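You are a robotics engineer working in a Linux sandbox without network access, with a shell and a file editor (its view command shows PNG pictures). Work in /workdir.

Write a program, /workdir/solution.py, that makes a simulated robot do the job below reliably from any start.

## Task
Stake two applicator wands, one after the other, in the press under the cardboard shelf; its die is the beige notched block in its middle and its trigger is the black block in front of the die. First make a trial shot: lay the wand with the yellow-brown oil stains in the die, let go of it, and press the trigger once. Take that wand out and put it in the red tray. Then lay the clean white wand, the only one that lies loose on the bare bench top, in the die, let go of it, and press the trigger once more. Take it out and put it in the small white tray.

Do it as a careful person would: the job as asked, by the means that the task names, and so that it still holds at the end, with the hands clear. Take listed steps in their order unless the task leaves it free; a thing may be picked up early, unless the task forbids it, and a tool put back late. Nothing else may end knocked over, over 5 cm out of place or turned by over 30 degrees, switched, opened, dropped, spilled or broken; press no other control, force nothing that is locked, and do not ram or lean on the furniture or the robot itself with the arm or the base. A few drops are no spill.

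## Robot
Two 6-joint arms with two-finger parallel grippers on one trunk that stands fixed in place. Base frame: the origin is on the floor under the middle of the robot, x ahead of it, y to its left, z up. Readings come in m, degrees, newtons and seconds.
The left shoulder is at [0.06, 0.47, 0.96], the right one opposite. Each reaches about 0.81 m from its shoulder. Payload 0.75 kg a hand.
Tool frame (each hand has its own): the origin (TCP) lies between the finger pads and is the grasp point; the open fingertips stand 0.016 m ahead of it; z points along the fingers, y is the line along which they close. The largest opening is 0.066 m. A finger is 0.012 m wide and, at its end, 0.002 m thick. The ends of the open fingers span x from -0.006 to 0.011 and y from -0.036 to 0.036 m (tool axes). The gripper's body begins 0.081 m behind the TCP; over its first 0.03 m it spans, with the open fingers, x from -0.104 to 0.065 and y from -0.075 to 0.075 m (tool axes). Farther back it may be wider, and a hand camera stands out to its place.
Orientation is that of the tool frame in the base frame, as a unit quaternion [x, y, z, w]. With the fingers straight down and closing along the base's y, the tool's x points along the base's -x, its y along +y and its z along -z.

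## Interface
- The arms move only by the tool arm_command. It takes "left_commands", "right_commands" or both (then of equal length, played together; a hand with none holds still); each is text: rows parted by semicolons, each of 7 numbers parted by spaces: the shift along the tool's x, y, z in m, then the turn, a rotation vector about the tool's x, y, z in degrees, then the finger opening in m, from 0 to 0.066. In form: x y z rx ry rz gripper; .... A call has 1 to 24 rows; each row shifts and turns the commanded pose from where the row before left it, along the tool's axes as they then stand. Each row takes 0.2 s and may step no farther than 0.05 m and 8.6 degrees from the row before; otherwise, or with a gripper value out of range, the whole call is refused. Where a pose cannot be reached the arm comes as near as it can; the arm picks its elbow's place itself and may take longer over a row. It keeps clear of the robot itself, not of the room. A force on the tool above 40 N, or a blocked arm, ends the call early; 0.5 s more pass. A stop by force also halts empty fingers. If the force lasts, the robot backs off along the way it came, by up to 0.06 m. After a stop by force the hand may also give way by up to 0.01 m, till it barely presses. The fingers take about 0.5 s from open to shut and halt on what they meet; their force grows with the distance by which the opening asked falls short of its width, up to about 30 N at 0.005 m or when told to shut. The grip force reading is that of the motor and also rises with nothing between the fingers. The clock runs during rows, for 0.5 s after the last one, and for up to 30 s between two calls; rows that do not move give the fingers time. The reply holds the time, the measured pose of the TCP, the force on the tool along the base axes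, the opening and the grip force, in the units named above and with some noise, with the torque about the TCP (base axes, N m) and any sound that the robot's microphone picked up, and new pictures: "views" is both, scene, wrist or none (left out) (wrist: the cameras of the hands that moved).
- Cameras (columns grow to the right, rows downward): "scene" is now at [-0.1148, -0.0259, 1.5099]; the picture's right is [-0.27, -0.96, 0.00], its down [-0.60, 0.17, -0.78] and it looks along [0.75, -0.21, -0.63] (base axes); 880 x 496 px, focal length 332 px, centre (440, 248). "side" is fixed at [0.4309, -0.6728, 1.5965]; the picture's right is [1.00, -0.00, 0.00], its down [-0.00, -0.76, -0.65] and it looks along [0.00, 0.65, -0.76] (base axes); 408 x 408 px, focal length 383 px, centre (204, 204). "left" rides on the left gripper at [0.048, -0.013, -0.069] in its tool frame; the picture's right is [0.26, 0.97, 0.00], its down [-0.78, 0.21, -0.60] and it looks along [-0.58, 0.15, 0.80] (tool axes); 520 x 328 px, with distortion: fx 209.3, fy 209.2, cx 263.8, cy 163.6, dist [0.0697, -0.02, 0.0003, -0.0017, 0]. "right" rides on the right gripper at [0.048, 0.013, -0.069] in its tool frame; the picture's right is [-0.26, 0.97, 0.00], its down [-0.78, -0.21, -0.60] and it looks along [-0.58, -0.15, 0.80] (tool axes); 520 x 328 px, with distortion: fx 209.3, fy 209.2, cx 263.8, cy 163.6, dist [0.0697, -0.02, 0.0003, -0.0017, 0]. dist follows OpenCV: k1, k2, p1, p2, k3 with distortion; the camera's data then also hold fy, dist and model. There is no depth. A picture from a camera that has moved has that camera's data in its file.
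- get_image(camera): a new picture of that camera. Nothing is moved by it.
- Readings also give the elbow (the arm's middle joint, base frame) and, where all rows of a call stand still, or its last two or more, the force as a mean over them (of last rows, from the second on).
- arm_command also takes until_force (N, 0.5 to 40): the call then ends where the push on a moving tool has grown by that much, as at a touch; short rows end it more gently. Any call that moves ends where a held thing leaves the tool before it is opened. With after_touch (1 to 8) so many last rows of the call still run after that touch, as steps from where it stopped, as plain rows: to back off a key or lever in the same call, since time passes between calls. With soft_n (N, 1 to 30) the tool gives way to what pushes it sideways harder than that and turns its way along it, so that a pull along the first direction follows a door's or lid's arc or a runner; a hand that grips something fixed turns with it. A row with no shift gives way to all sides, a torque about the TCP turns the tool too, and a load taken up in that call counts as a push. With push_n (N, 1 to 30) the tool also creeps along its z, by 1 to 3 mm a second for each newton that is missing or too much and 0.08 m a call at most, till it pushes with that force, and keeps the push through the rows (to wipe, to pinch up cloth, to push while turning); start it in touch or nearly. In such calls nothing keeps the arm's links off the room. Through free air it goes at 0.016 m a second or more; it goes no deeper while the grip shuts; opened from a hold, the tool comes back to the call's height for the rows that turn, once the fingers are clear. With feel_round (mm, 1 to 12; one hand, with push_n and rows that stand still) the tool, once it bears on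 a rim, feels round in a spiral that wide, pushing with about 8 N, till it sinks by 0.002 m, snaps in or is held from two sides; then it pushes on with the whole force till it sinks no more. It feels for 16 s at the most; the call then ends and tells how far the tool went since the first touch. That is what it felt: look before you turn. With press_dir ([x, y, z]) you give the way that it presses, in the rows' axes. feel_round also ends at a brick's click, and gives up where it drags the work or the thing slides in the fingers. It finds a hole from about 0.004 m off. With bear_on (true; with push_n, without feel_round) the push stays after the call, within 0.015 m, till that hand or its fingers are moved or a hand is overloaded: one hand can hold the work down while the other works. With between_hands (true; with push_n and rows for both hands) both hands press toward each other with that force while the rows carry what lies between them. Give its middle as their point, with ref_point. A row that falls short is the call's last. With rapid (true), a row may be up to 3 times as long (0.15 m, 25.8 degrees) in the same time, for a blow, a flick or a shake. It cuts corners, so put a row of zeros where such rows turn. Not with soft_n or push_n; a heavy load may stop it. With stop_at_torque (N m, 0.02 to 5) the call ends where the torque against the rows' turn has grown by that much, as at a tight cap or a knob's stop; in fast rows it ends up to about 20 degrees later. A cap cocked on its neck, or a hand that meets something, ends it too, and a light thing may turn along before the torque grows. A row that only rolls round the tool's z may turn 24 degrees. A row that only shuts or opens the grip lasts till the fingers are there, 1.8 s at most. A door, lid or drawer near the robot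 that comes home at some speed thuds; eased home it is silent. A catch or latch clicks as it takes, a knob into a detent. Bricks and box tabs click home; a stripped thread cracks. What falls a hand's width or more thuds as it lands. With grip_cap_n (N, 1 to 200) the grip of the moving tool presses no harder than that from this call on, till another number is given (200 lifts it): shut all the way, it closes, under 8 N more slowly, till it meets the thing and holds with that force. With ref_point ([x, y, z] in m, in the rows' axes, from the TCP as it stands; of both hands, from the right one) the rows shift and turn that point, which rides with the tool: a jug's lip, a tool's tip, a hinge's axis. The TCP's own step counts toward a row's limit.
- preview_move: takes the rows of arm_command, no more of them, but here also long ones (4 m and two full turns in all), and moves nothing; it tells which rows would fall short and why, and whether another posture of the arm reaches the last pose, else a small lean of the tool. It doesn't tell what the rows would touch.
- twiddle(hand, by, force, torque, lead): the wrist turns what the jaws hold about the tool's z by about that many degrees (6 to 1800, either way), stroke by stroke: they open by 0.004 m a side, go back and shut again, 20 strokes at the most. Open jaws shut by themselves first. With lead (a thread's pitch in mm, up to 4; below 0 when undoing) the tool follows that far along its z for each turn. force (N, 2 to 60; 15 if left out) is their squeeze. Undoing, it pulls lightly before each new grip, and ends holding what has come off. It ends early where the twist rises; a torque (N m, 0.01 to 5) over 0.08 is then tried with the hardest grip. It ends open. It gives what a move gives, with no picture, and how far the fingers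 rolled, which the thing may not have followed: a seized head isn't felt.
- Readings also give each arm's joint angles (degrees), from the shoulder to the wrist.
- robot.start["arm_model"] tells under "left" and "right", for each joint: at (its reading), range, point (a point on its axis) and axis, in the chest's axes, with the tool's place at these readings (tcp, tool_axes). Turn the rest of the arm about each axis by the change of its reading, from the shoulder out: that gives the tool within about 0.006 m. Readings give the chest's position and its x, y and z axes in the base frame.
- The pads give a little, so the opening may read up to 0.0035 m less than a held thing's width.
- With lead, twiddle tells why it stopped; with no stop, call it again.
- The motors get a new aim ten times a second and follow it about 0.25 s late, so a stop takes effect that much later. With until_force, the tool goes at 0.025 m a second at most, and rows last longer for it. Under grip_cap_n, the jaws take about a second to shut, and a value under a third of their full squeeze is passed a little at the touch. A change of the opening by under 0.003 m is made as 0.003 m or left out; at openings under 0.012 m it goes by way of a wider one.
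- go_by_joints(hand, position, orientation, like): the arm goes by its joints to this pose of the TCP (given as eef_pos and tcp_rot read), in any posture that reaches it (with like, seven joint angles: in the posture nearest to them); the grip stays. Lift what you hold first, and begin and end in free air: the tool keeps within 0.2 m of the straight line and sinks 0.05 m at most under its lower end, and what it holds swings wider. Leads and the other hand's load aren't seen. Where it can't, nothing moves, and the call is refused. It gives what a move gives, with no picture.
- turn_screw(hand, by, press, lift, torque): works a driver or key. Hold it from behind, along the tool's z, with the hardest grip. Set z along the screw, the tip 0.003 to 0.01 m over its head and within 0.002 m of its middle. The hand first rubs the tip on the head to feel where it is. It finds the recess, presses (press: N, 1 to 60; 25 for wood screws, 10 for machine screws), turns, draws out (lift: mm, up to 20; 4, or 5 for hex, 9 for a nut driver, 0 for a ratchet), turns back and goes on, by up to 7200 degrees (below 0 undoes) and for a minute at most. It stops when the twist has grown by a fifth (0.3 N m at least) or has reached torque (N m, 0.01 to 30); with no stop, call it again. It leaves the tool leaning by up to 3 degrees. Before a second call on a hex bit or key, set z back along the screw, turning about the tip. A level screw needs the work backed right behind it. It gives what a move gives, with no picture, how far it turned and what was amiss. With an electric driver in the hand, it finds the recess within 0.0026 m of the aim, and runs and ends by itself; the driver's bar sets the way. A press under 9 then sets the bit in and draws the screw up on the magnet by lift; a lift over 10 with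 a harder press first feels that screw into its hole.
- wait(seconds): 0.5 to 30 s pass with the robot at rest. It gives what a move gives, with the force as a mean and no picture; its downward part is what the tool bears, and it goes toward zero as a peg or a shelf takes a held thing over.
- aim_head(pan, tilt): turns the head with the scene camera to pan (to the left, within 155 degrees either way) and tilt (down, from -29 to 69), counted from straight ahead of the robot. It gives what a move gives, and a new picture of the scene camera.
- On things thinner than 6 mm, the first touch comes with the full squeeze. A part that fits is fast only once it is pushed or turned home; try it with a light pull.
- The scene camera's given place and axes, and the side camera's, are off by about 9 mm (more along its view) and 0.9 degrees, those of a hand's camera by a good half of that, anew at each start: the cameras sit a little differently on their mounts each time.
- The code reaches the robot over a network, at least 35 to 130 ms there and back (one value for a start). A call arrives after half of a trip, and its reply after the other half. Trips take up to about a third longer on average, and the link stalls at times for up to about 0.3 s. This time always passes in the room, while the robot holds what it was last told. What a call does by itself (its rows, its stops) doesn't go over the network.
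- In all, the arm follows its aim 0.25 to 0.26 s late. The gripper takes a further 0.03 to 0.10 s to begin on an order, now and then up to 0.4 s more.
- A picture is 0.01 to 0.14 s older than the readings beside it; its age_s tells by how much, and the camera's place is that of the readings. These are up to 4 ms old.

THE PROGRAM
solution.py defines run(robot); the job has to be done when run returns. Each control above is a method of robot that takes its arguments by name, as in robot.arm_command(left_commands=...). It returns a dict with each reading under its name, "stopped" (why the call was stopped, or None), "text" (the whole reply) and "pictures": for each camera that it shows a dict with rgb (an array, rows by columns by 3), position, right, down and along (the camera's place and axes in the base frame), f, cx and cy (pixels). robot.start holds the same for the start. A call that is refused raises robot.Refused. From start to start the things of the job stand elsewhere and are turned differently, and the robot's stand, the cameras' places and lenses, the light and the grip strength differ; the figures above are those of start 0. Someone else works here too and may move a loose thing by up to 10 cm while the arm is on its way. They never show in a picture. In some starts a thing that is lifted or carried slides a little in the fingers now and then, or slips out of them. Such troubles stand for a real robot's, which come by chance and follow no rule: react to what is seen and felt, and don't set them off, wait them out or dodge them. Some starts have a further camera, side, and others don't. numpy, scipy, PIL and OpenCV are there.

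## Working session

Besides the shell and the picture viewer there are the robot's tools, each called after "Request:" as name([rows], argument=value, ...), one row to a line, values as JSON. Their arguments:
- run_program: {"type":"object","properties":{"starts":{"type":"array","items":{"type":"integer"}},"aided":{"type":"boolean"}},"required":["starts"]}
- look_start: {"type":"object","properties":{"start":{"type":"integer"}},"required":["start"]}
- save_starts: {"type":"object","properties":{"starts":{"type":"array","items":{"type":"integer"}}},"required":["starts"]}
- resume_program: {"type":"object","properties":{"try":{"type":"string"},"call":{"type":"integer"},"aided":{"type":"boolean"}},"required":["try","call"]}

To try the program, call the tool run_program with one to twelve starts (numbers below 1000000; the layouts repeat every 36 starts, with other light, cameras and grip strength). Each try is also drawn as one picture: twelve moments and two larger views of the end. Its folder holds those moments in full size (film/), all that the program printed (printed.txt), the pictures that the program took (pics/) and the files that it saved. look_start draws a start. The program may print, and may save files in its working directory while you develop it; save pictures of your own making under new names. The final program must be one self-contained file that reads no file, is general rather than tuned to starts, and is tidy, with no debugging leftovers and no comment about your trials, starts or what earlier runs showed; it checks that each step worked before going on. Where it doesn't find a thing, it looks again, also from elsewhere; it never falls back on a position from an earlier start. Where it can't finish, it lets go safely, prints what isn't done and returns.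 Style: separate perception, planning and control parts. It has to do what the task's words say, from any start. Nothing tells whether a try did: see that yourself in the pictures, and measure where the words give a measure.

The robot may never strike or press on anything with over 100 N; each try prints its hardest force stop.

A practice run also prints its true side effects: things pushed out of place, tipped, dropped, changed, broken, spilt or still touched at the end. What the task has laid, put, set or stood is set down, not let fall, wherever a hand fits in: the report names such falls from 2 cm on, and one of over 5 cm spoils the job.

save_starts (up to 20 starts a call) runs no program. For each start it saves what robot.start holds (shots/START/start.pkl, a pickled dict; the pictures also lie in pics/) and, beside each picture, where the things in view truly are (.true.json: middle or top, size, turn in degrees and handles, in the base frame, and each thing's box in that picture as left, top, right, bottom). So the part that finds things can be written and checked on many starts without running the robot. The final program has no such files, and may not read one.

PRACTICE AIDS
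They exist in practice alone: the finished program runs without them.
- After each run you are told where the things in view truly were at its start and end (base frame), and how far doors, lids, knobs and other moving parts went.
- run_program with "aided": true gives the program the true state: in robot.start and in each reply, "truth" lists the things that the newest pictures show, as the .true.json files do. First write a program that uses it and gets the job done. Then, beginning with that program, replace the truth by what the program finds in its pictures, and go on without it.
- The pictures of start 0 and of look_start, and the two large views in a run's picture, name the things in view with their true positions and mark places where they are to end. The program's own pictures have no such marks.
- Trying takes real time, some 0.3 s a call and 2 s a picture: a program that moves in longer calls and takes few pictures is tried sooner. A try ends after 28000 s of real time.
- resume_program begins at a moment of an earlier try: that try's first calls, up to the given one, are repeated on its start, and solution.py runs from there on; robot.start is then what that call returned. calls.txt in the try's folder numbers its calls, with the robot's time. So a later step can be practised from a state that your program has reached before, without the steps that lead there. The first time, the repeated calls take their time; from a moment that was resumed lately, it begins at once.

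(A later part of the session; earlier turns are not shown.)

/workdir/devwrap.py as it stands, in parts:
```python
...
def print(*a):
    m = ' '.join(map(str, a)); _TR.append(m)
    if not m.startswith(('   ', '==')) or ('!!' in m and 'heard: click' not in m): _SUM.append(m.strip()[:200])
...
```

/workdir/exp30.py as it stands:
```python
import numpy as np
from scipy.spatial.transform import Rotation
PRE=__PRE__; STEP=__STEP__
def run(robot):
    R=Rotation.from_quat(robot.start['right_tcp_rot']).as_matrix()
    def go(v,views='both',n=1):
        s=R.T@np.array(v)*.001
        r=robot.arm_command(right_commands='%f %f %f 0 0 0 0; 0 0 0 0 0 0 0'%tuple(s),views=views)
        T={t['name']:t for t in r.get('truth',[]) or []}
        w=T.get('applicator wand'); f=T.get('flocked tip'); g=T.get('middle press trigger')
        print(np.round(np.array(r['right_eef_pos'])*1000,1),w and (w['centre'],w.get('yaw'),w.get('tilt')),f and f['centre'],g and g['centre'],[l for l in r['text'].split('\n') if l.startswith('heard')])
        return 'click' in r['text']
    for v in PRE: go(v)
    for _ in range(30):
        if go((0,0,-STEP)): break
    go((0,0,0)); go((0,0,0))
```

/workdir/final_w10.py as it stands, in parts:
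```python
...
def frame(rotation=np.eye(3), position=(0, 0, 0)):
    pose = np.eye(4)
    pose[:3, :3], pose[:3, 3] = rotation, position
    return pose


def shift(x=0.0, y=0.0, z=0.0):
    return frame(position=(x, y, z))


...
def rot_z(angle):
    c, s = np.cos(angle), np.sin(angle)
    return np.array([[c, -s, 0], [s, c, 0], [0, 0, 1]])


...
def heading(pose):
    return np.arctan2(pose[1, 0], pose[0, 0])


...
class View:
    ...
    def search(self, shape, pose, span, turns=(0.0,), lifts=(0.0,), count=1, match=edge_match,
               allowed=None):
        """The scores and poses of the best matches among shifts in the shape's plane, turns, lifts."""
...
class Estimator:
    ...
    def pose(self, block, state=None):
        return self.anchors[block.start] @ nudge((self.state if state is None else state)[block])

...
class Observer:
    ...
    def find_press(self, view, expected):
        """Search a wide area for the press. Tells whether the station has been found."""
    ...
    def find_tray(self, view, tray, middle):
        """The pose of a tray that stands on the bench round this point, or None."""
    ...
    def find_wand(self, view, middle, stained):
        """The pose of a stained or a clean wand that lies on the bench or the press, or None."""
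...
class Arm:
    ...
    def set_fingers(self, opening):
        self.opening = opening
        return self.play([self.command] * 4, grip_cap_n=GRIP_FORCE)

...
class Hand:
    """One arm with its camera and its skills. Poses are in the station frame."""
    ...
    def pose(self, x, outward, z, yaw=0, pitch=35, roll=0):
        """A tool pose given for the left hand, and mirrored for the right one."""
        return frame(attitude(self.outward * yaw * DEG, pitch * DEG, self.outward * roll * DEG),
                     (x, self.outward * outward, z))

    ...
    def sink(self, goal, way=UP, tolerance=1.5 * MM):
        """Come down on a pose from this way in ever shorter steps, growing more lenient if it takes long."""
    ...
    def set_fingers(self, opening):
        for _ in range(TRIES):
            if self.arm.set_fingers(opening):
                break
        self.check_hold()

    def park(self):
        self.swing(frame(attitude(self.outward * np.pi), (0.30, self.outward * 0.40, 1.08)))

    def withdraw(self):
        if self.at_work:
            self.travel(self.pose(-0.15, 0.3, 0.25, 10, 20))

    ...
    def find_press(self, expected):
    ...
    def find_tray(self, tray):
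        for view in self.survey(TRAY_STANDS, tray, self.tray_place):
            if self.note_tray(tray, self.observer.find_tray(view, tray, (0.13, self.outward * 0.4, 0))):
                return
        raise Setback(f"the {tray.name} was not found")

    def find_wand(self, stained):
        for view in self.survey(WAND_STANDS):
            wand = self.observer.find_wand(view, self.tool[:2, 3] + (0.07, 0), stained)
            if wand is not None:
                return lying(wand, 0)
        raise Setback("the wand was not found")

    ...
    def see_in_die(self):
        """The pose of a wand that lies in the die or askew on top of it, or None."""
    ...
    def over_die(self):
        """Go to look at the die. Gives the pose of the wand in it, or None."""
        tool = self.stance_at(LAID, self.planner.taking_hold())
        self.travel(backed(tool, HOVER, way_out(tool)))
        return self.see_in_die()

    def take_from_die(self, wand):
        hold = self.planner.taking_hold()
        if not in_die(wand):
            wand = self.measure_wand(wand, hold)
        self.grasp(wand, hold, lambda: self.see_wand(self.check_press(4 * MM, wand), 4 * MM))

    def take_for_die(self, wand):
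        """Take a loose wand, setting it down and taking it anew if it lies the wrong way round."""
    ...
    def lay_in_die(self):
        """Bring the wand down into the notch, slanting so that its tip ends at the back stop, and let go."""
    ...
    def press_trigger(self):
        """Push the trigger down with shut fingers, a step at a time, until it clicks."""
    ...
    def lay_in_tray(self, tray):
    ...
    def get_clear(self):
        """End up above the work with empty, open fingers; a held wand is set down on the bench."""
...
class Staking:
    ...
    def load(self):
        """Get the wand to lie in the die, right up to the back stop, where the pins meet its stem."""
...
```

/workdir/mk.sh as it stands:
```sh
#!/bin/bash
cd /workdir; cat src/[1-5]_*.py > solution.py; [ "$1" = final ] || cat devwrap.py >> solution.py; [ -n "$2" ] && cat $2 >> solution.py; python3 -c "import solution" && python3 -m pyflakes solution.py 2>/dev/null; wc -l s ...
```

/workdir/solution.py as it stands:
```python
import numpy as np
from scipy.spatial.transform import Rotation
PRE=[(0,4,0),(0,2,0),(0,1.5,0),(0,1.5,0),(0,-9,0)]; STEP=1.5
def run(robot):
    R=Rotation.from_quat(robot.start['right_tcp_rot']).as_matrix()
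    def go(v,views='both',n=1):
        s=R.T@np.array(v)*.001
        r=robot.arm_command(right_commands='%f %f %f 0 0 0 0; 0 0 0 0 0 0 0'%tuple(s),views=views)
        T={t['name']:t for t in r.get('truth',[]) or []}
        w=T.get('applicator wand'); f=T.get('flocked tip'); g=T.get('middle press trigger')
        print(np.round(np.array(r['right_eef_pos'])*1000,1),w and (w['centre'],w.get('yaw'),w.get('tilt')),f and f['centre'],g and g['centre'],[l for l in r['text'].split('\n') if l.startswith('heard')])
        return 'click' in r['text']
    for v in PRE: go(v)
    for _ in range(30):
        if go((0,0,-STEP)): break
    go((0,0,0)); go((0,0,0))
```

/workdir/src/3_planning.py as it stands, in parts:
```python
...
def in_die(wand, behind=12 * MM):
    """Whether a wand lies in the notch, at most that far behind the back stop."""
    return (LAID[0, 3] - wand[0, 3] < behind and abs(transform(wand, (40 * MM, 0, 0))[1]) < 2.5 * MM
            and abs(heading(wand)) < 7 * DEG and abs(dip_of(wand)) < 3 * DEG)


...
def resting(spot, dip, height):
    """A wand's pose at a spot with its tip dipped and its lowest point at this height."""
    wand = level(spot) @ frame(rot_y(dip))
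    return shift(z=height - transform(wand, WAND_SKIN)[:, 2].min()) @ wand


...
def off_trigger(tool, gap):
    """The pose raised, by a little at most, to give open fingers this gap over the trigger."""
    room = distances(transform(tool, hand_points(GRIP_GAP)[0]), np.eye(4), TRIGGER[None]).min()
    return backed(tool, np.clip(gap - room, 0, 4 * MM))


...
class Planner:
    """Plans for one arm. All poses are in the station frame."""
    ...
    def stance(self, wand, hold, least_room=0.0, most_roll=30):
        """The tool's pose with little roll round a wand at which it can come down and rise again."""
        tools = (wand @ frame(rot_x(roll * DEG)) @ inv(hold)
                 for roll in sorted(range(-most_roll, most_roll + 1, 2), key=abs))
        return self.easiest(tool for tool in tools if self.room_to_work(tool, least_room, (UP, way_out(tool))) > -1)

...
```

Request:
resume_program(try="036_start50035", call=267, aided=true)

```text
start 50035: the program ran to its end; ended at 561 s after 4 calls; force stops 0; side effects: press key is still touched; picture: runs/038_start50035/film.png
truly, at the start (base frame, m): oil-stained wand middle [0.515, -0.397, 0.759], turned 0.0 degrees; middle press die top [0.535, -0.093, 0.787], turned -90.0 degrees; middle press trigger middle [0.524, -0.105, 0.785], slid to -0.0 (shut 0.0, open 0.003); reject tray middle [0.644, -0.401, 0.767], turned 146.0 degrees; applicator wand middle [0.545, 0.216, 0.759], turned -71.0 degrees; weighing tray middle [0.65, 0.285, 0.76], turned 0.0 degrees; staking pin middle [0.561, -0.039, 0.796], slid to -0.0 (shut 0.0, open 0.006); flocked tip middle [0.511, 0.205, 0.759], turned -71.0 degrees; masking tape roll middle [0.654, 0.158, 0.803], turned -20.0 degrees;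 wide tape roll middle [0.653, 0.156, 0.772], turned -70.0 degrees; square bottle cap middle [0.535, 0.327, 0.763], turned -42.0 degrees; wand stem middle [0.746, 0.069, 0.905], turned 128.0 degrees; wand stem middle [0.758, 0.019, 0.905], turned 118.0 degrees; wand stem middle [0.746, -0.048, 0.905], turned 146.0 degrees; wand stem middle [0.744, 0.045, 0.905], turned -72.0 degrees; wand stem middle [0.771, -0.049, 0.905], turned 178.0 degrees
truly, at the end (base frame, m): middle press die top [0.535, -0.093, 0.787], turned -90.0 degrees; middle press trigger middle [0.524, -0.105, 0.782], slid to 0.0028 (shut 0.0, open 0.003); reject tray middle [0.644, -0.401, 0.767], turned 146.0 degrees; applicator wand middle [0.541, -0.084, 0.769], turned 1.0 degrees; weighing tray middle [0.65, 0.285, 0.76], turned 0.0 degrees; flocked tip middle [0.542, -0.119, 0.769], turned 1.0 degrees; staking pin middle [0.561, -0.166, 0.796], slid to 0.006 (shut 0.0, open 0.006); staking pin middle [0.561, -0.045, 0.796], slid to 0.006 (shut 0.0, open 0.006); wand stem middle [0.746, -0.048, 0.905], turned 146.0 degrees; wand stem middle [0.771, -0.049, 0.905], turned 178.0 degrees; wand stem middle [0.758, 0.019, 0.905], turned 118.0 degrees; cardboard sheet middle [0.787, -0.058, 0.878], turned -90.0 degrees; cardboard sheet middle [0.787, -0.06, 0.885], turned -91.0 degrees; cardboard sheet middle [0.787, -0.062, 0.892], turned -90.0 degrees; plastic bag middle [0.781, -0.039, 0.912]; wand stem middle [0.746, 0.069, 0.905], turned 128.0 degrees
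truly, parts that move: middle press trigger slides from 0 (shut) to 3 (open) mm: -0 at the start, -0 to 3 on the way, 2.8 at the end; staking pin slides from 0 (shut) to 6 (open) mm: -0 at the start, -0 to 6 on the way, 6 at the end
[ 510.2 -106.1  805.3] ([0.536, -0.095, 0.796], 95.0, 89) [0.571, -0.092, 0.796] [0.524, -0.105, 0.785] []
[ 510.8 -106.   802.7] ([0.542, -0.085, 0.768], -3.0, 95) [0.542, -0.119, 0.766] [0.524, -0.105, 0.782] ['heard: click']
[ 511.6 -105.4  803. ] ([0.541, -0.084, 0.769], 1.0, 90) [0.542, -0.119, 0.769] [0.524, -0.105, 0.783] []
[ 511.6 -105.4  802.9] ([0.541, -0.084, 0.769], 1.0, 90) [0.542, -0.119, 0.769] [0.524, -0.105, 0.783] []
```

```bash
cd /workdir && sed 's/__PRE__/[(0,4,0),(0,2,0),(0,1.5,0),(0,1.5,0),(0,-9,0)]/; s/__STEP__/1.5/' exp30.py > solution.py
```

```text
(no output)
```

Request:
resume_program(try="036_start50035", call=267, aided=true)

```text
start 50035: the program ran to its end; ended at 594 s after 37 calls; force stops 1, the hardest at 40 N; side effects: press key is still touched; wand is still touched; picture: runs/039_start50035/film.png
truly, at the start (base frame, m): oil-stained wand middle [0.515, -0.397, 0.759], turned 0.0 degrees; middle press die top [0.535, -0.093, 0.787], turned -90.0 degrees; middle press trigger middle [0.524, -0.105, 0.785], slid to -0.0 (shut 0.0, open 0.003); reject tray middle [0.644, -0.401, 0.767], turned 146.0 degrees; applicator wand middle [0.545, 0.216, 0.759], turned -71.0 degrees; weighing tray middle [0.65, 0.285, 0.76], turned 0.0 degrees; staking pin middle [0.561, -0.039, 0.796], slid to -0.0 (shut 0.0, open 0.006); flocked tip middle [0.511, 0.205, 0.759], turned -71.0 degrees; masking tape roll middle [0.654, 0.158, 0.803], turned -20.0 degrees; wide tape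 roll middle [0.653, 0.156, 0.772], turned -70.0 degrees; square bottle cap middle [0.535, 0.327, 0.763], turned -42.0 degrees; wand stem middle [0.746, 0.069, 0.905], turned 128.0 degrees; wand stem middle [0.758, 0.019, 0.905], turned 118.0 degrees; wand stem middle [0.746, -0.048, 0.905], turned 146.0 degrees; wand stem middle [0.744, 0.045, 0.905], turned -72.0 degrees; wand stem middle [0.771, -0.049, 0.905], turned 178.0 degrees
truly, at the end (base frame, m): middle press die top [0.535, -0.093, 0.787], turned -90.0 degrees; middle press trigger middle [0.524, -0.105, 0.783], slid to 0.0028 (shut 0.0, open 0.003); reject tray middle [0.644, -0.401, 0.767], turned 146.0 degrees; applicator wand middle [0.537, -0.093, 0.795], turned 88.0 degrees; weighing tray middle [0.65, 0.285, 0.76], turned 0.0 degrees; flocked tip middle [0.571, -0.093, 0.797], turned 88.0 degrees; staking pin middle [0.561, -0.167, 0.796], slid to 0.0052 (shut 0.0, open 0.006); staking pin middle [0.561, -0.043, 0.796], slid to 0.0046 (shut 0.0, open 0.006); wand stem middle [0.746, -0.048, 0.905], turned 146.0 degrees; wand stem middle [0.771, -0.049, 0.905], turned 178.0 degrees; wand stem middle [0.758, 0.019, 0.905], turned 118.0 degrees; cardboard sheet middle [0.787, -0.058, 0.878], turned -90.0 degrees; cardboard sheet middle [0.787, -0.06, 0.885], turned -91.0 degrees; cardboard sheet middle [0.787, -0.062, 0.892], turned -90.0 degrees; plastic bag middle [0.781, -0.039, 0.912]; wand stem middle [0.746, 0.069, 0.905], turned 128.0 degrees
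truly, parts that move: middle press trigger slides from 0 (shut) to 3 (open) mm: -0 at the start, -0 to 3 on the way, 2.8 at the end; staking pin slides from 0 (shut) to 6 (open) mm: -0 at the start, -0 to 5.2 on the way, 4.6 at the end
-0.093, 0.795], 89.0, 86) [0.571, -0.093, 0.797] [0.524, -0.105, 0.782] []
[ 513.5 -101.9  802.1] ([0.537, -0.093, 0.795], 89.0, 86) [0.571, -0.093, 0.797] [0.524, -0.105, 0.782] []
[ 513.5 -101.9  802. ] ([0.537, -0.093, 0.795], 89.0, 86) [0.571, -0.093, 0.797] [0.524, -0.105, 0.782] []
[ 513.8 -101.7  802. ] ([0.537, -0.093, 0.795], 89.0, 86) [0.571, -0.093, 0.797] [0.524, -0.105, 0.782] []
[ 514.1 -101.6  802. ] ([0.537, -0.093, 0.795], 89.0, 86) [0.571, -0.093, 0.797] [0.524, -0.105, 0.782] []
[ 514.2 -101.5  801.9] ([0.537, -0.093, 0.795], 89.0, 86) [0.571, -0.093, 0.797] [0.524, -0.105, 0.782] []
[ 514.4 -101.4  801.9] ([0.537, -0.093, 0.795], 89.0, 86) [0.571, -0.093, 0.797] [0.524, -0.105, 0.782] []
[ 515.  -101.1  801.8] ([0.537, -0.093, 0.795], 89.0, 86) [0.571, -0.093, 0.797] [0.524, -0.105, 0.782] []
[ 515.4 -100.8  801.8] ([0.537, -0.093, 0.795], 89.0, 86) [0.571, -0.093, 0.797] [0.524, -0.105, 0.782] []
[ 515.5 -100.5  801.7] ([0.537, -0.093, 0.795], 89.0, 86) [0.571, -0.093, 0.797] [0.524, -0.105, 0.782] []
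[ 516.  -100.3  801.8] ([0.537, -0.093, 0.795], 89.0, 86) [0.571, -0.093, 0.797] [0.524, -0.105, 0.782] []
[ 516.3 -100.1  801.8] ([0.537, -0.093, 0.795], 89.0, 86) [0.571, -0.093, 0.797] [0.524, -0.105, 0.782] []
[516.8 -99.9 801.6] ([0.537, -0.093, 0.795], 89.0, 86) [0.571, -0.093, 0.797] [0.524, -0.105, 0.782] []
[517.1 -99.7 801.6] ([0.537, -0.093, 0.795], 89.0, 86) [0.571, -0.093, 0.797] [0.524, -0.105, 0.782] []
[517.6 -99.2 801.6] ([0.537, -0.093, 0.795], 89.0, 86) [0.571, -0.093, 0.797] [0.524, -0.105, 0.782] []
[518.2 -98.7 801.6] ([0.537, -0.093, 0.795], 89.0, 86) [0.571, -0.093, 0.797] [0.524, -0.105, 0.782] []
[518.3 -98.5 801.6] ([0.537, -0.093, 0.795], 89.0, 86) [0.571, -0.093, 0.797] [0.524, -0.105, 0.782] []
[518.7 -98.2 801.5] ([0.537, -0.093, 0.795], 89.0, 86) [0.571, -0.093, 0.797] [0.524, -0.105, 0.782] []
[519.7 -97.7 802.4] ([0.537, -0.093, 0.795], 88.0, 86) [0.571, -0.093, 0.797] [0.524, -0.105, 0.782] []
[520.  -97.5 802.6] ([0.537, -0.093, 0.795], 88.0, 86) [0.571, -0.093, 0.797] [0.524, -0.105, 0.782] []
[520.2 -97.4 802.7] ([0.537, -0.093, 0.795], 88.0, 87) [0.571, -0.093, 0.797] [0.524, -0.105, 0.783] []
[520.3 -97.2 802.7] ([0.537, -0.093, 0.795], 88.0, 87) [0.571, -0.093, 0.797] [0.524, -0.105, 0.783] []
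[520.3 -97.2 802.6] ([0.537, -0.093, 0.795], 88.0, 87) [0.571, -0.093, 0.797] [0.524, -0.105, 0.783] []
[520.3 -97.1 802.5] ([0.537, -0.093, 0.795], 88.0, 86) [0.571, -0.093, 0.797] [0.524, -0.105, 0.783] []
```

```bash
cd /workdir && head -10 runs/039_start50035/printed.txt
```

```text
[ 510.7 -104.7  806.4] ([0.536, -0.095, 0.796], 95.0, 90) [0.571, -0.092, 0.796] [0.524, -0.105, 0.785] []
[ 511.7 -102.5  806.4] ([0.536, -0.095, 0.796], 95.0, 90) [0.571, -0.092, 0.796] [0.524, -0.105, 0.785] []
[ 511.6 -100.9  806.3] ([0.536, -0.095, 0.796], 94.0, 90) [0.571, -0.093, 0.796] [0.524, -0.105, 0.785] []
[511.3 -99.7 806.7] ([0.537, -0.094, 0.796], 93.0, 90) [0.571, -0.093, 0.796] [0.524, -0.105, 0.785] []
[ 510.8 -103.   802.5] ([0.537, -0.094, 0.795], 89.0, 87) [0.571, -0.093, 0.797] [0.524, -0.105, 0.782] ['heard: click']
[ 510.8 -103.   802.4] ([0.537, -0.093, 0.795], 88.0, 86) [0.571, -0.093, 0.797] [0.524, -0.105, 0.782] []
[ 510.9 -103.   802.5] ([0.537, -0.093, 0.795], 88.0, 86) [0.571, -0.093, 0.797] [0.524, -0.105, 0.782] []
[ 511.  -103.   802.4] ([0.537, -0.093, 0.795], 88.0, 86) [0.571, -0.093, 0.797] [0.524, -0.105, 0.782] []
[ 512.2 -102.7  802.7] ([0.537, -0.093, 0.795], 88.0, 86) [0.571, -0.093, 0.797] [0.524, -0.105, 0.782] []
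[ 512.3 -102.6  802.4] ([0.537, -0.093, 0.795], 88.0, 86) [0.571, -0.093, 0.797] [0.524, -0.105, 0.782] []
```

```bash
cd /workdir && cat > exp31.py <<'E'

# ---- experiment: many shots with the wand laid askew ----
_OFF=[np.eye(4)]
def _laying_stance(self, hold):
    tool = self.stance(resting(_OFF[0] @ LAID, LAYING_DIP, TRIGGER[5] + LAYING_GAP), hold, -8 * MM)
    return None if tool is None else off_trigger(tool, 6.5 * MM)
Planner.laying_stance=_laying_stance
def _run(robot):
    import builtins
    rng=np.random.default_rng(int(abs(robot.start['left_contact_force'][0])*1000+abs(robot.start['right_eef_pos'][0])*1e5))
    right,left=Hand(robot,'right'),Hand(robot,'left'); left.park(); right.park(); _S['cur']='right'
    right.find_press(shift(0.51,0,0.75)); right.find_tray(RED_TRAY)
    out=open('shots.txt','w'); wand=None; res=[]
    def tr():
        a=_S['truth']['oil-stained wand']; return '%s %s'%(((np.array(a['centre'])-_S['org'])*1000).round().astype(int),a.get('yaw'))
    fails=0
    while len(res)<22 and fails<4:
        try:
            if wand is None: right.take_for_die(right.find_wand(True))
            else: right.take_from_die(wand)
            h=rng.choice([-1,1])*rng.uniform(2,6.5)*DEG
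            _OFF[0]=shift(26*MM+rng.uniform(-1.5,0.3)*MM,rng.uniform(-.6,.6)*MM)@frame(rot_z(h))@shift(-26*MM)
            right.lay_in_die(); wand=right.see_in_die(); right.arm.clicks=0
            if wand is None or not in_die(wand,3.5*MM): continue
            w0=wand; n0=_S['n']; t0=tr()
            right.press_trigger(); w1=right.estimator.pose(LYING); n1=_S['n']; right.get_clear(); right.arm.clicks=0
            wand=right.over_die(); ok=wand is not None and in_die(wand)
            res.append(ok)
            out.write('%d %d | %.2f %.2f %.2f | %.2f %.2f %.2f | %d | %s | %s\n'%(n0,n1,w0[0,3]/MM,w0[1,3]/MM,heading(w0)/DEG,w1[0,3]/MM,w1[1,3]/MM,heading(w1)/DEG,ok,t0,tr())); out.flush()
        except Setback as s:
            fails+=1; print('   setback',s)
            try: right.get_clear(); wand=right.over_die()
            except Setback: break
        for e in _LOG:
            if 'r' in e and e['n']: e['r']={k:v for k,v in e['r'].items() if k!='pictures'}
    _SUM.clear(); _SUM.append(''.join('.' if r else 'E' for r in res))
E
./mk.sh dev exp31.py
```

```text
1682 solution.py
```

Request:
run_program(starts=[60013,60014,60015,60017], aided=true)

```text
start 60013: the program ran to its end; ended at 487 s after 167 calls; force stops 0; side effects: none; picture: runs/040_start60013/film.png
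truly, at the start (base frame, m): oil-stained wand middle [0.465, -0.347, 0.759], turned 0.0 degrees; middle press die top [0.485, -0.043, 0.787], turned -90.0 degrees; middle press trigger middle [0.474, -0.055, 0.785], slid to -0.0 (shut 0.0, open 0.003); reject tray middle [0.658, -0.48, 0.767], turned -9.0 degrees; applicator wand middle [0.495, 0.266, 0.759], turned -71.0 degrees; weighing tray middle [0.6, 0.335, 0.76], turned 0.0 degrees; staking pin middle [0.511, 0.011, 0.796], slid to -0.0 (shut 0.0, open 0.006); staking pin middle [0.511, -0.122, 0.796], slid to -0.0 (shut 0.0, open 0.006); flocked tip middle [0.461, 0.255, 0.759], turned -71.0 degrees; wand stem middle [0.696, 0.119, 0.905], turned 128.0 degrees; masking tape roll middle [0.604, 0.208, 0.803], turned -20.0 degrees; wand stem middle [0.708, 0.069, 0.905], turned 118.0 degrees; wand stem middle [0.696, 0.002, 0.905], turned 146.0 degrees; wand stem middle [0.694, 0.095, 0.905], turned -72.0 degrees; wide tape roll middle [0.603, 0.206, 0.772], turned -70.0 degrees; wand stem middle [0.721, 0.001, 0.905], turned 178.0 degrees
truly, at the end (base frame, m): oil-stained wand middle [0.493, -0.064, 0.793], turned 20.0 degrees; middle press die top [0.485, -0.043, 0.787], turned -90.0 degrees; middle press trigger middle [0.474, -0.055, 0.785], slid to -0.0 (shut 0.0, open 0.003); reject tray middle [0.658, -0.48, 0.767], turned -9.0 degrees; applicator wand middle [0.495, 0.266, 0.759], turned -71.0 degrees; weighing tray middle [0.6, 0.335, 0.76], turned 0.0 degrees; staking pin middle [0.511, 0.011, 0.796], slid to -0.0 (shut 0.0, open 0.006); flocked tip middle [0.497, -0.098, 0.79], turned 48.0 degrees; staking pin middle [0.511, -0.122, 0.796], slid to -0.0 (shut 0.0, open 0.006); wand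 stem middle [0.696, 0.002, 0.905], turned 146.0 degrees; wand stem middle [0.708, 0.069, 0.905], turned 118.0 degrees; wand stem middle [0.721, 0.001, 0.905], turned 178.0 degrees; wand stem middle [0.696, 0.119, 0.905], turned 128.0 degrees; cardboard sheet middle [0.737, -0.008, 0.878], turned -90.0 degrees; cardboard sheet middle [0.737, -0.01, 0.885], turned -91.0 degrees; cardboard sheet middle [0.737, -0.012, 0.892], turned -90.0 degrees
truly, parts that move: middle press trigger slides from 0 (shut) to 3 (open) mm: -0 at the start, -0 to 2 on the way, -0 at the end; staking pin slides from 0 (shut) to 6 (open) mm: -0 at the start, -0 to 6 on the way, -0 at the end; fan head turns from 0 (shut) to 45 (open) degrees: -0 at the start, -0 to -0 on the way, -0 at the end; fan rotor turns from 0 (shut) to 360 (open) degrees: 0 at the start, 0 to 0 on the way, 0 at the end; middle press air lever turns from 90 (shut) to 0 (open) degrees: 0 at the start, 0 to 0 on the way, 0 at the end
E | calls 167 cpu 214

start 60014: the program ran to its end; ended at 1749 s after 1222 calls; force stops 0; side effects: none; picture: runs/040_start60014/film.png
truly, at the start (base frame, m): oil-stained wand middle [0.515, -0.347, 0.759], turned 0.0 degrees; middle press die top [0.535, -0.043, 0.787], turned -90.0 degrees; middle press trigger middle [0.524, -0.055, 0.785], slid to -0.0 (shut 0.0, open 0.003); reject tray middle [0.647, -0.484, 0.767], turned 63.0 degrees; applicator wand middle [0.544, 0.266, 0.759], turned -71.0 degrees; weighing tray middle [0.65, 0.335, 0.76], turned 0.0 degrees; flocked tip middle [0.511, 0.255, 0.759], turned -71.0 degrees; staking pin middle [0.561, -0.122, 0.796], slid to -0.0 (shut 0.0, open 0.006); masking tape roll middle [0.654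, 0.208, 0.803], turned -20.0 degrees; square bottle cap middle [0.535, 0.377, 0.763], turned -42.0 degrees; wide tape roll middle [0.653, 0.206, 0.772], turned -70.0 degrees; wand stem middle [0.746, 0.119, 0.905], turned 128.0 degrees; wand stem middle [0.758, 0.07, 0.905], turned 118.0 degrees; wand stem middle [0.744, 0.095, 0.905], turned -72.0 degrees; wand stem middle [0.746, 0.002, 0.905], turned 146.0 degrees
truly, at the end (base frame, m): oil-stained wand middle [0.535, -0.042, 0.796], turned 89.0 degrees; middle press die top [0.535, -0.043, 0.787], turned -90.0 degrees; middle press trigger middle [0.524, -0.055, 0.785], slid to -0.0 (shut 0.0, open 0.003); reject tray middle [0.647, -0.484, 0.767], turned 63.0 degrees; applicator wand middle [0.544, 0.266, 0.759], turned -71.0 degrees; weighing tray middle [0.65, 0.335, 0.76], turned 0.0 degrees; flocked tip middle [0.571, -0.043, 0.796], turned 86.0 degrees; staking pin middle [0.561, 0.011, 0.796], slid to -0.0 (shut 0.0, open 0.006); staking pin middle [0.561, -0.122, 0.796], slid to -0.0 (shut 0.0, open 0.006); wand stem middle [0.746, 0.002, 0.905], turned 146.0 degrees; wand stem middle [0.758, 0.07, 0.905], turned 118.0 degrees; wand stem middle [0.771, 0.001, 0.905], turned 178.0 degrees; wand stem middle [0.746, 0.119, 0.905], turned 128.0 degrees; cardboard sheet middle [0.787, -0.008, 0.878], turned -90.0 degrees; cardboard sheet middle [0.787, -0.01, 0.885], turned -90.0 degrees; cardboard sheet middle [0.787, -0.012, 0.892], turned -90.0 degrees
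truly, parts that move: middle press trigger slides from 0 (shut) to 3 (open) mm: -0 at the start, -0 to 3 on the way, -0 at the end; staking pin slides from 0 (shut) to 6 (open) mm: -0 at the start, -0 to 6 on the way, -0 at the end; fan head turns from 0 (shut) to 45 (open) degrees: -0 at the start, -0 to -0 on the way, -0 at the end; fan rotor turns from 0 (shut) to 360 (open) degrees: 0 at the start, 0 to 0 on the way, 0 at the end; middle press air lever turns from 90 (shut) to 0 (open) degrees: 0 at the start, 0 to 0 on the way, 0 at the end
...................... | calls 1222 cpu 206

start 60015: the program ran to its end; ended at 1656 s after 1185 calls; force stops 0; side effects: none; picture: runs/040_start60015/film.png
truly, at the start (base frame, m): oil-stained wand middle [0.515, -0.297, 0.759], turned 0.0 degrees; middle press die top [0.535, 0.007, 0.787], turned -90.0 degrees; middle press trigger middle [0.524, -0.005, 0.785], slid to -0.0 (shut 0.0, open 0.003); reject tray middle [0.656, -0.408, 0.767], turned 82.0 degrees; applicator wand middle [0.545, 0.316, 0.759], turned -71.0 degrees; weighing tray middle [0.65, 0.385, 0.76], turned 0.0 degrees; staking pin middle [0.561, -0.072, 0.796], slid to -0.0 (shut 0.0, open 0.006); staking pin middle [0.561, 0.061, 0.796], slid to -0.0 (shut 0.0, open 0.006); flocked tip middle [0.515, -0.332, 0.759], turned 0.0 degrees; flocked tip middle [0.511, 0.305, 0.759], turned -71.0 degrees; masking tape roll middle [0.654, 0.258, 0.803], turned -20.0 degrees; wand stem middle [0.746, 0.169, 0.905], turned 128.0 degrees; wand stem middle [0.758, 0.119, 0.905], turned 118.0 degrees; wand stem middle [0.746, 0.052, 0.905], turned 146.0 degrees; wide tape roll middle [0.653, 0.256, 0.772], turned -70.0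 degrees; wand stem middle [0.744, 0.145, 0.905], turned -72.0 degrees
truly, at the end (base frame, m): oil-stained wand middle [0.535, 0.007, 0.796], turned 90.0 degrees; middle press die top [0.535, 0.007, 0.787], turned -90.0 degrees; middle press trigger middle [0.524, -0.005, 0.785], slid to -0.0 (shut 0.0, open 0.003); reject tray middle [0.656, -0.408, 0.767], turned 82.0 degrees; applicator wand middle [0.545, 0.316, 0.759], turned -71.0 degrees; weighing tray middle [0.65, 0.385, 0.76], turned 0.0 degrees; flocked tip middle [0.57, 0.007, 0.796], turned 90.0 degrees; staking pin middle [0.561, 0.061, 0.796], slid to -0.0 (shut 0.0, open 0.006); staking pin middle [0.561, -0.072, 0.796], slid to -0.0 (shut 0.0, open 0.006); wand stem middle [0.746, 0.052, 0.905], turned 146.0 degrees; wand stem middle [0.771, 0.051, 0.905], turned 178.0 degrees; wand stem middle [0.758, 0.119, 0.905], turned 118.0 degrees; cardboard sheet middle [0.787, 0.042, 0.878], turned -90.0 degrees; cardboard sheet middle [0.787, 0.04, 0.885], turned -91.0 degrees; cardboard sheet middle [0.787, 0.038, 0.892], turned -90.0 degrees; wand stem middle [0.746, 0.169, 0.905], turned 128.0 degrees
truly, parts that move: middle press trigger slides from 0 (shut) to 3 (open) mm: -0 at the start, -0 to 3 on the way, -0 at the end; staking pin slides from 0 (shut) to 6 (open) mm: -0 at the start, -0 to 4.9 on the way, -0 at the end; fan head turns from 0 (shut) to 45 (open) degrees: -0 at the start, -0 to -0 on the way, -0 at the end; fan rotor turns from 0 (shut) to 360 (open) degrees: 0 at the start, 0 to 0 on the way, 0 at the end; middle press air lever turns from 90 (shut) to 0 (open) degrees: 0 at the start, 0 to 0 on the way, 0 at the end
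...................... | calls 1185 cpu 189

start 60017: the program ran to its end; ended at 971 s after 499 calls; force stops 0; side effects: none; picture: runs/040_start60017/film.png
truly, at the start (base frame, m): oil-stained wand middle [0.465, -0.347, 0.759], turned 0.0 degrees; middle press die top [0.485, -0.043, 0.787], turned -90.0 degrees; middle press trigger middle [0.474, -0.055, 0.785], slid to -0.0 (shut 0.0, open 0.003); reject tray middle [0.552, -0.441, 0.767], turned -83.0 degrees; applicator wand middle [0.494, 0.266, 0.759], turned -71.0 degrees; weighing tray middle [0.6, 0.335, 0.76], turned 0.0 degrees; staking pin middle [0.511, -0.122, 0.796], slid to -0.0 (shut 0.0, open 0.006); staking pin middle [0.511, 0.011, 0.796], slid to -0.0 (shut 0.0, open 0.006); flocked tip middle [0.461, 0.255, 0.759], turned -71.0 degrees; wand stem middle [0.696, 0.119, 0.905], turned 128.0 degrees; masking tape roll middle [0.604, 0.208, 0.803], turned -20.0 degrees; wand stem middle [0.708, 0.07, 0.905], turned 118.0 degrees; wand stem middle [0.694, 0.095, 0.905], turned -72.0 degrees; wide tape roll middle [0.603, 0.206, 0.772], turned -70.0 degrees; wand stem middle [0.696, 0.002, 0.905], turned 146.0 degrees; square bottle cap middle [0.485, 0.377, 0.763], turned -42.0 degrees
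truly, at the end (base frame, m): oil-stained wand middle [0.395, 0.016, 0.465], turned 147.0 degrees; middle press die top [0.485, -0.043, 0.787], turned -90.0 degrees; middle press trigger middle [0.474, -0.055, 0.785], slid to -0.0 (shut 0.0, open 0.003); reject tray middle [0.552, -0.441, 0.767], turned -83.0 degrees; applicator wand middle [0.494, 0.266, 0.759], turned -71.0 degrees; weighing tray middle [0.6, 0.335, 0.76], turned 0.0 degrees; staking pin middle [0.511, 0.011, 0.796], slid to -0.0 (shut 0.0, open 0.006); staking pin middle [0.511, -0.122, 0.796], slid to -0.0 (shut 0.0, open 0.006); wand stem middle [0.696, 0.002, 0.905], turned 146.0 degrees; wand stem middle [0.708, 0.07, 0.905], turned 118.0 degrees; wand stem middle [0.721, 0.001, 0.905], turned 178.0 degrees; wand stem middle [0.696, 0.119, 0.905], turned 128.0 degrees; cardboard sheet middle [0.737, -0.008, 0.878], turned -90.0 degrees; cardboard sheet middle [0.737, -0.01, 0.885], turned -90.0 degrees; cardboard sheet middle [0.737, -0.012, 0.892], turned -90.0 degrees; plastic bag middle [0.731, 0.011, 0.912]
truly, parts that move: middle press trigger slides from 0 (shut) to 3 (open) mm: -0 at the start, -0 to 2.6 on the way, -0 at the end; staking pin slides from 0 (shut) to 6 (open) mm: -0 at the start, -0 to 6 on the way, -0 at the end; fan head turns from 0 (shut) to 45 (open) degrees: -0 at the start, -0 to -0 on the way, -0 at the end; fan rotor turns from 0 (shut) to 360 (open) degrees: 0 at the start, 0 to 0 on the way, 0 at the end; middle press air lever turns from 90 (shut) to 0 (open) degrees: 0 at the start, 0 to 0 on the way, 0 at the end
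......E | calls 499 cpu 262
```

```bash
cd /workdir; cat > t63.py <<'E'
import glob,sys,numpy as np
rows=[]
for f in sorted(glob.glob('runs/%s/shots.txt'%sys.argv[1])):
    for l in open(f):
        p=[x.strip() for x in l.split('|')]; a=np.array(p[1].split(),float); b=np.array(p[2].split(),float); m=(a+b)/2
        rows.append((m[2],'%s %s x%.1f/%.1f ypin%.1f/%.1f h%.1f/%.1f %s %s -> %s'%(f[14:19],p[0].split()[1],a[0],b[0],*[v[1]+(26-v[0])*np.tan(np.radians(v[2])) for v in (a,b)],a[2],b[2],'ok' if p[3]=='1' else 'EJECT',p[4],p[5])))
for r in sorted(rows): print(r[1])
E
python t63.py "040*"
```

```text
60015 406 x-15.1/-15.1 ypin0.2/0.4 h-6.1/-5.8 ok [ 1  2 46] 84.0 -> [ 0  1 46] 89.0
60014 1114 x-15.5/-15.4 ypin0.2/0.4 h-5.5/-5.6 ok [ 0  3 46] 84.0 -> [-2 -1 46] 90.0
60015 199 x-14.5/-14.5 ypin0.2/0.3 h-5.3/-5.2 ok [ 1  2 46] 84.0 -> [ 1  1 46] 88.0
60014 1063 x-14.5/-14.4 ypin-0.0/0.3 h-5.1/-5.1 ok [ 1  2 46] 84.0 -> [ 1  0 46] 89.0
60017 214 x-14.4/-14.4 ypin0.4/0.3 h-4.9/-5.2 ok [ 1  2 46] 84.0 -> [ 1  1 46] 88.0
60015 714 x-14.5/-14.4 ypin0.2/0.4 h-4.9/-4.8 ok [ 1  2 46] 85.0 -> [ 1  0 46] 90.0
60015 559 x-14.3/-14.3 ypin0.1/0.3 h-4.8/-4.5 ok [ 2  2 46] 85.0 -> [ 1  0 46] 90.0
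60015 913 x-15.6/-15.5 ypin0.3/0.3 h-4.7/-4.4 ok [ 0  2 46] 85.0 -> [ 0  1 46] 89.0
60013 100 x-14.8/-14.8 ypin0.3/0.3 h-4.0/-4.0 EJECT [ 1  2 46] 86.0 -> [  8 -21  43] 20.0
60014 108 x-16.0/-15.9 ypin0.3/0.5 h-3.9/-3.9 ok [ 0  2 46] 86.0 -> [-1  1 46] 87.0
60017 270 x-14.1/-14.2 ypin0.7/0.2 h-3.6/-4.1 ok [ 2  2 46] 85.0 -> [ 1  2 46] 87.0
60014 1217 x-15.5/-15.2 ypin0.2/0.4 h-3.7/-3.9 ok [ 0  2 46] 86.0 -> [ 0  1 46] 89.0
60014 634 x-14.6/-14.5 ypin-0.0/0.3 h-3.7/-3.8 ok [ 1  2 46] 85.0 -> [ 1  1 46] 88.0
60014 1006 x-15.6/-15.5 ypin-0.3/0.0 h-3.2/-3.0 ok [ 0  1 46] 86.0 -> [ 0  0 46] 89.0
60015 97 x-16.1/-15.9 ypin0.7/0.4 h-2.9/-3.3 ok [ 0  2 46] 87.0 -> [ 0  1 46] 87.0
60014 793 x-14.4/-14.4 ypin0.2/0.4 h-3.1/-3.1 ok [ 1  2 46] 86.0 -> [ 1  1 46] 89.0
60014 738 x-14.6/-14.5 ypin-0.1/0.2 h-2.4/-2.2 ok [ 1  1 46] 87.0 -> [ 1  1 46] 89.0
60014 1163 x-15.6/-15.5 ypin-0.1/0.2 h-2.3/-2.0 ok [ 0  1 46] 87.0 -> [ 0  1 46] 89.0
60014 897 x-14.5/-14.3 ypin0.6/0.5 h-1.9/-2.5 ok [ 1  1 46] 87.0 -> [ 2  1 46] 89.0
60014 475 x-14.2/-14.0 ypin0.5/0.4 h-1.9/-2.3 ok [ 2  1 46] 87.0 -> [ 2  1 46] 88.0
60015 609 x-14.1/-14.1 ypin-0.2/-0.0 h-1.2/-0.9 ok [ 2  0 46] 89.0 -> [ 2  0 46] 90.0
60017 101 x-15.8/-15.7 ypin-0.9/-0.2 h-1.2/-0.7 ok [ 0  0 46] 89.0 -> [ 0  1 46] 89.0
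60017 380 x-15.4/-15.4 ypin1.8/0.7 h0.0/-1.6 ok [ 0  1 46] 88.0 -> [ 1  1 46] 88.0
60015 966 x-14.6/-14.6 ypin0.5/0.7 h0.7/1.3 ok [ 1  0 46] 91.0 -> [ 1  0 46] 90.0
60014 319 x-14.8/-14.7 ypin-0.6/0.1 h1.2/1.7 ok [ 1 -1 46] 91.0 -> [ 1  0 46] 90.0
60017 327 x-15.3/-15.3 ypin-0.7/-0.1 h1.9/2.2 ok [ 1 -1 46] 92.0 -> [ 0  1 46] 88.0
60015 1022 x-14.0/-14.2 ypin-0.1/0.1 h2.2/2.1 ok [ 2 -1 46] 92.0 -> [ 2  0 46] 90.0
60014 842 x-14.3/-14.2 ypin0.4/0.7 h2.2/2.2 ok [ 2  0 46] 92.0 -> [ 1  1 46] 89.0
60014 266 x-14.7/-14.5 ypin-0.0/0.4 h2.1/2.4 ok [ 1 -1 46] 92.0 -> [ 1  0 46] 89.0
60014 582 x-14.4/-14.3 ypin-0.3/0.1 h2.5/2.3 ok [ 1 -1 46] 92.0 -> [ 1  0 46] 90.0
60015 354 x-14.3/-14.3 ypin0.2/0.5 h2.6/2.5 ok [ 1 -1 46] 92.0 -> [ 2  0 46] 89.0
60015 1128 x-14.7/-14.6 ypin0.1/0.4 h2.9/2.9 ok [ 1 -1 46] 93.0 -> [ 1  0 46] 90.0
60015 864 x-14.2/-14.4 ypin0.2/0.2 h3.3/3.1 ok [ 2 -1 46] 93.0 -> [ 2  0 46] 90.0
60014 216 x-15.1/-15.1 ypin-0.2/0.2 h3.1/3.4 ok [ 1 -2 46] 93.0 -> [ 1  0 46] 91.0
60015 662 x-16.4/-16.5 ypin0.6/0.7 h3.5/3.4 ok [-1 -1 46] 93.0 -> [-1 -1 46] 92.0
60014 425 x-15.9/-16.1 ypin-0.5/0.1 h3.2/3.7 ok [ 0 -2 46] 93.0 -> [ 0  0 46] 90.0
60014 533 x-14.4/-14.3 ypin0.0/0.5 h3.4/3.6 ok [ 1 -1 46] 93.0 -> [ 1  0 46] 89.0
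60014 951 x-15.7/-15.6 ypin-0.0/0.2 h3.6/3.6 ok [ 0 -2 46] 93.0 -> [ 0  0 46] 90.0
60015 814 x-14.6/-14.6 ypin0.0/0.4 h3.5/3.6 ok [ 1 -2 46] 94.0 -> [ 1  0 46] 90.0
60015 150 x-13.9/-14.1 ypin0.2/0.4 h3.4/3.8 ok [ 2 -1 46] 93.0 -> [ 2  0 46] 89.0
60014 686 x-14.3/-14.3 ypin-0.5/0.6 h3.1/4.3 ok [ 2 -2 46] 93.0 -> [ 1 -1 46] 90.0
60017 158 x-14.6/-14.5 ypin-0.2/0.4 h3.8/4.1 ok [ 1 -2 46] 94.0 -> [ 1  1 46] 89.0
60014 164 x-15.0/-14.9 ypin-0.2/0.2 h3.9/4.2 ok [ 1 -2 46] 94.0 -> [ 1  0 46] 90.0
60015 510 x-14.8/-14.8 ypin-0.0/0.5 h3.9/4.6 ok [ 1 -2 46] 94.0 -> [-1 -2 46] 95.0
60015 1076 x-16.1/-16.2 ypin0.0/0.3 h4.3/4.6 ok [ 0 -2 46] 94.0 -> [ 0 -1 46] 92.0
60015 250 x-16.0/-15.9 ypin-0.0/0.4 h4.3/4.8 ok [ 0 -2 46] 94.0 -> [-1 -1 46] 92.0
60015 1180 x-15.3/-15.3 ypin0.0/0.4 h4.7/5.0 ok [ 0 -2 46] 95.0 -> [ 0  0 46] 90.0
60014 369 x-15.5/-15.5 ypin-0.1/0.4 h4.7/5.0 ok [ 0 -2 46] 94.0 -> [ 0  0 46] 89.0
60015 767 x-16.4/-16.6 ypin-0.0/0.3 h4.8/5.0 ok [-1 -2 46] 95.0 -> [-1 -1 46] 92.0
60017 433 x-15.6/-15.8 ypin-0.2/0.4 h4.6/5.2 EJECT [ 0 -2 46] 95.0 -> [ -90   59 -285] 147.0
60015 301 x-14.8/-14.7 ypin-0.2/0.2 h4.9/5.3 ok [ 1 -2 46] 95.0 -> [ 1  0 46] 90.0
60015 459 x-15.5/-15.4 ypin-0.1/0.4 h5.3/5.7 ok [ 0 -3 46] 95.0 -> [ 0  0 46] 89.0
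```

```bash
cd /workdir && cat > t64.py <<'E'
import glob,re,sys,collections,numpy as np
G=collections.defaultdict(list)
for f in sorted(glob.glob('runs/*/trace.txt')):
    k=int(f[5:8])
    if not eval(sys.argv[1]): continue
    L=open(f).read().split('\n')
    for i,l in enumerate(L):
        if 'lay_in_die' in l:
            side=l.split()[1]
            j=next((j for j in range(i+1,len(L)) if L[j].startswith('==')),None)
            if j is None or 'release' not in L[j]: continue
            held=[b for b in L[i:j] if ' held ' in b]; snk=[b for b in L[i:j] if ' sink(' in b]
            ly=[b for b in L[j:j+8] if ' lying ' in b]
            if not(held and snk and ly): continue
            roll=int(re.search(r' r(-?\d+)\)',snk[-1]).group(1)); err=np.array(re.search(r'err \[(.*?)\]',snk[-1]).group(1).split(),float)
            m=re.search(r'\(\[(.*?)\] h(.*?) d(.*?)\)',ly[0]); p=np.array(m.group(1).split(),float); h=float(m.group(2))
            hh=float(re.search(r'\] h(.*?) d',held[-1]).group(1))
            G[side,int(round(roll/8)*8)].append((h,p[1],err[1],hh,p[0],float(m.group(3))))
for k in sorted(G):
    a=np.array(G[k]); print(k,len(a),'h mean %.1f sd %.1f'%(a[:,0].mean(),a[:,0].std()),'capy %.1f sd %.1f'%(a[:,1].mean(),a[:,1].std()),'>2.5: %d'%(np.abs(a[:,0])>2.5).sum(),'corr err_y %.2f held h %.2f'%(np.corrcoef(a[:,0],a[:,2])[0,1],np.corrcoef(a[:,0],a[:,3])[0,1]))
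    print('    ',np.sort(a[:,0]).round(1).tolist())
E
python t64.py "22<=k<40" 2>/dev/null
```

```text
('left', -32) 12 h mean 0.7 sd 2.9 capy -1.7 sd 2.0 >2.5: 5 corr err_y 0.35 held h -0.55
     [-5.0, -3.6, -1.7, -1.1, 0.4, 0.7, 0.9, 1.9, 2.5, 3.6, 4.2, 5.0]
('left', -24) 1 h mean -1.6 sd 0.0 capy 0.7 sd 0.0 >2.5: 0 corr err_y nan held h nan
     [-1.6]
('left', -16) 10 h mean -0.2 sd 1.5 capy -0.2 sd 1.4 >2.5: 1 corr err_y 0.48 held h 0.34
     [-2.9, -2.0, -0.8, -0.7, -0.7, -0.6, 0.9, 0.9, 1.5, 1.9]
('left', -8) 8 h mean 1.2 sd 2.6 capy -1.1 sd 1.8 >2.5: 6 corr err_y 0.66 held h 0.18
     [-3.2, -2.6, 0.9, 1.3, 2.6, 2.8, 2.9, 5.0]
('left', 0) 20 h mean -0.3 sd 2.2 capy -0.2 sd 2.1 >2.5: 5 corr err_y 0.09 held h 0.48
     [-3.6, -3.0, -2.6, -1.7, -1.7, -1.5, -1.4, -1.4, -1.3, -1.1, -1.0, -0.5, -0.4, 0.5, 0.8, 0.9, 1.9, 2.5, 4.2, 5.1]
('right', 0) 44 h mean -0.5 sd 1.9 capy 0.6 sd 1.5 >2.5: 9 corr err_y -0.03 held h -0.10
     [-4.7, -4.1, -4.1, -2.9, -2.9, -2.6, -2.4, -2.1, -1.7, -1.6, -1.6, -1.5, -1.3, -1.2, -1.1, -1.1, -1.0, -0.9, -0.9, -0.8, -0.7, -0.6, -0.6, -0.6, -0.6, -0.4, -0.2, -0.1, -0.0, 0.1, 0.1, 0.2, 0.2, 0.5, 0.8, 0.8, 1.4, 1.7, 2.1, 2.4, 2.5, 2.7, 2.8, 4.1]
('right', 8) 3 h mean -1.3 sd 1.7 capy 1.0 sd 1.4 >2.5: 1 corr err_y -0.27 held h 0.17
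     [-3.4, -1.2, 0.7]
('right', 16) 5 h mean -1.0 sd 0.9 capy 1.4 sd 1.0 >2.5: 0 corr err_y 0.13 held h -0.66
     [-2.2, -1.7, -1.3, -0.2, 0.2]
```

```bash
cd /workdir && python - <<'E'
import pickle,numpy as np,glob
for f in sorted(glob.glob('runs/036*/log.pkl')):
    log=pickle.load(open(f,'rb')); o={}
    for e in log:
        if e['name']=='arm_command' and 'grip_cap_n' in e['args']:
            k=[k for k in e['args'] if k.endswith('commands')][0]; s=k[:-9]; c=float(e['args'][k].split()[-1]); o.setdefault((s[0],c),[]).append(round(e['r'][s+'_opening']*1000,1))
    print({k:v for k,v in o.items() if k[1]<.06})
E
cat > exp32.py <<'E'

# ---- experiment: skew after a guided release ----
_rel=Hand.release
def _release(self, way=None):
    self.holding=False
    self.set_fingers(20.0*MM)
    _S['g']=self.arm.gap
    _rel(self,way)
Hand.release=_release
def _run(robot):
    right,left=Hand(robot,'right'),Hand(robot,'left'); left.park(); right.park()
    out=open('shots.txt','w'); msg=[]
    for hand,stained,tray,N in ((right,True,RED_TRAY,5),(left,False,WHITE_TRAY,10)):
      _S['cur']=hand.side; hand.find_press(shift(0.51,0,0.75)); hand.find_tray(tray); wand=None; res=[]; fails=0
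      while len(res)<N and fails<6:
        try:
            if wand is None: hand.take_for_die(hand.find_wand(stained))
            else: hand.take_from_die(wand)
            hand.lay_in_die(); wand=hand.see_in_die()
            res.append('lost' if wand is None else '%.1f/%.1f%s'%(heading(wand)/DEG,wand[1,3]/MM,'' if in_die(wand,2.3*MM) else '!'))
        except Setback as s:
            fails+=1; print('   setback',s); res.append('S'); N+=1
            try: hand.get_clear(); wand=hand.over_die()
            except Setback: break
      msg.append('%s r%.0f g%.1f: %s clicks %d'%(hand.side,np.arcsin(hand.tool[2,1])/DEG,_S['g']/MM,' '.join(res),hand.arm.clicks))
      if hand is right: hand.take_from_die(wand); hand.lay_in_tray(tray)
      hand.withdraw()
    _SUM.clear(); _SUM.extend(msg)
E
./mk.sh dev exp32.py
```

```text
{('r', 0.026): [25.9, 25.4, 26.6, 26.2, 25.9, 25.9], ('r', 0.0): [17.6, 17.3, 0.0, 17.4, 0.0], ('l', 0.026): [25.9, 25.9, 25.9, 26.4, 27.5, 25.9], ('l', 0.0): [17.4, 17.4]}
{('r', 0.026): [26.0, 26.0, 26.0, 26.4, 26.0, 26.4], ('r', 0.0): [17.6, 17.6, 0.4, 17.2, 0.0], ('l', 0.026): [26.0, 26.0, 27.2, 26.0, 27.2, 26.0], ('l', 0.0): [16.8, 17.6, 17.6]}
{('r', 0.026): [27.3, 26.4, 26.8, 26.4, 26.4, 25.8], ('r', 0.0): [17.4, 17.4, 0.8, 16.8, 0.0], ('l', 0.026): [26.6, 26.4, 26.2, 26.4, 26.6, 26.4], ('l', 0.0): [17.4, 17.4, 17.4]}
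{('r', 0.026): [26.0, 26.4, 26.0, 26.4, 25.6, 26.4], ('r', 0.0): [17.2, 17.2, 0.0, 17.6, 0.0], ('l', 0.026): [26.0, 27.6, 26.4, 26.0, 26.0, 26.0, 26.0], ('l', 0.0): [17.2, 16.8, 17.2]}
{('r', 0.026): [26.0, 26.4, 26.0, 25.4, 25.7, 26.4], ('r', 0.0): [17.4, 17.7, 0.0, 17.4, 0.0], ('l', 0.026): [26.0, 26.0, 26.0, 26.4, 26.0, 26.4], ('l', 0.0): [17.0, 17.4, 17.4]}
1674 solution.py
```

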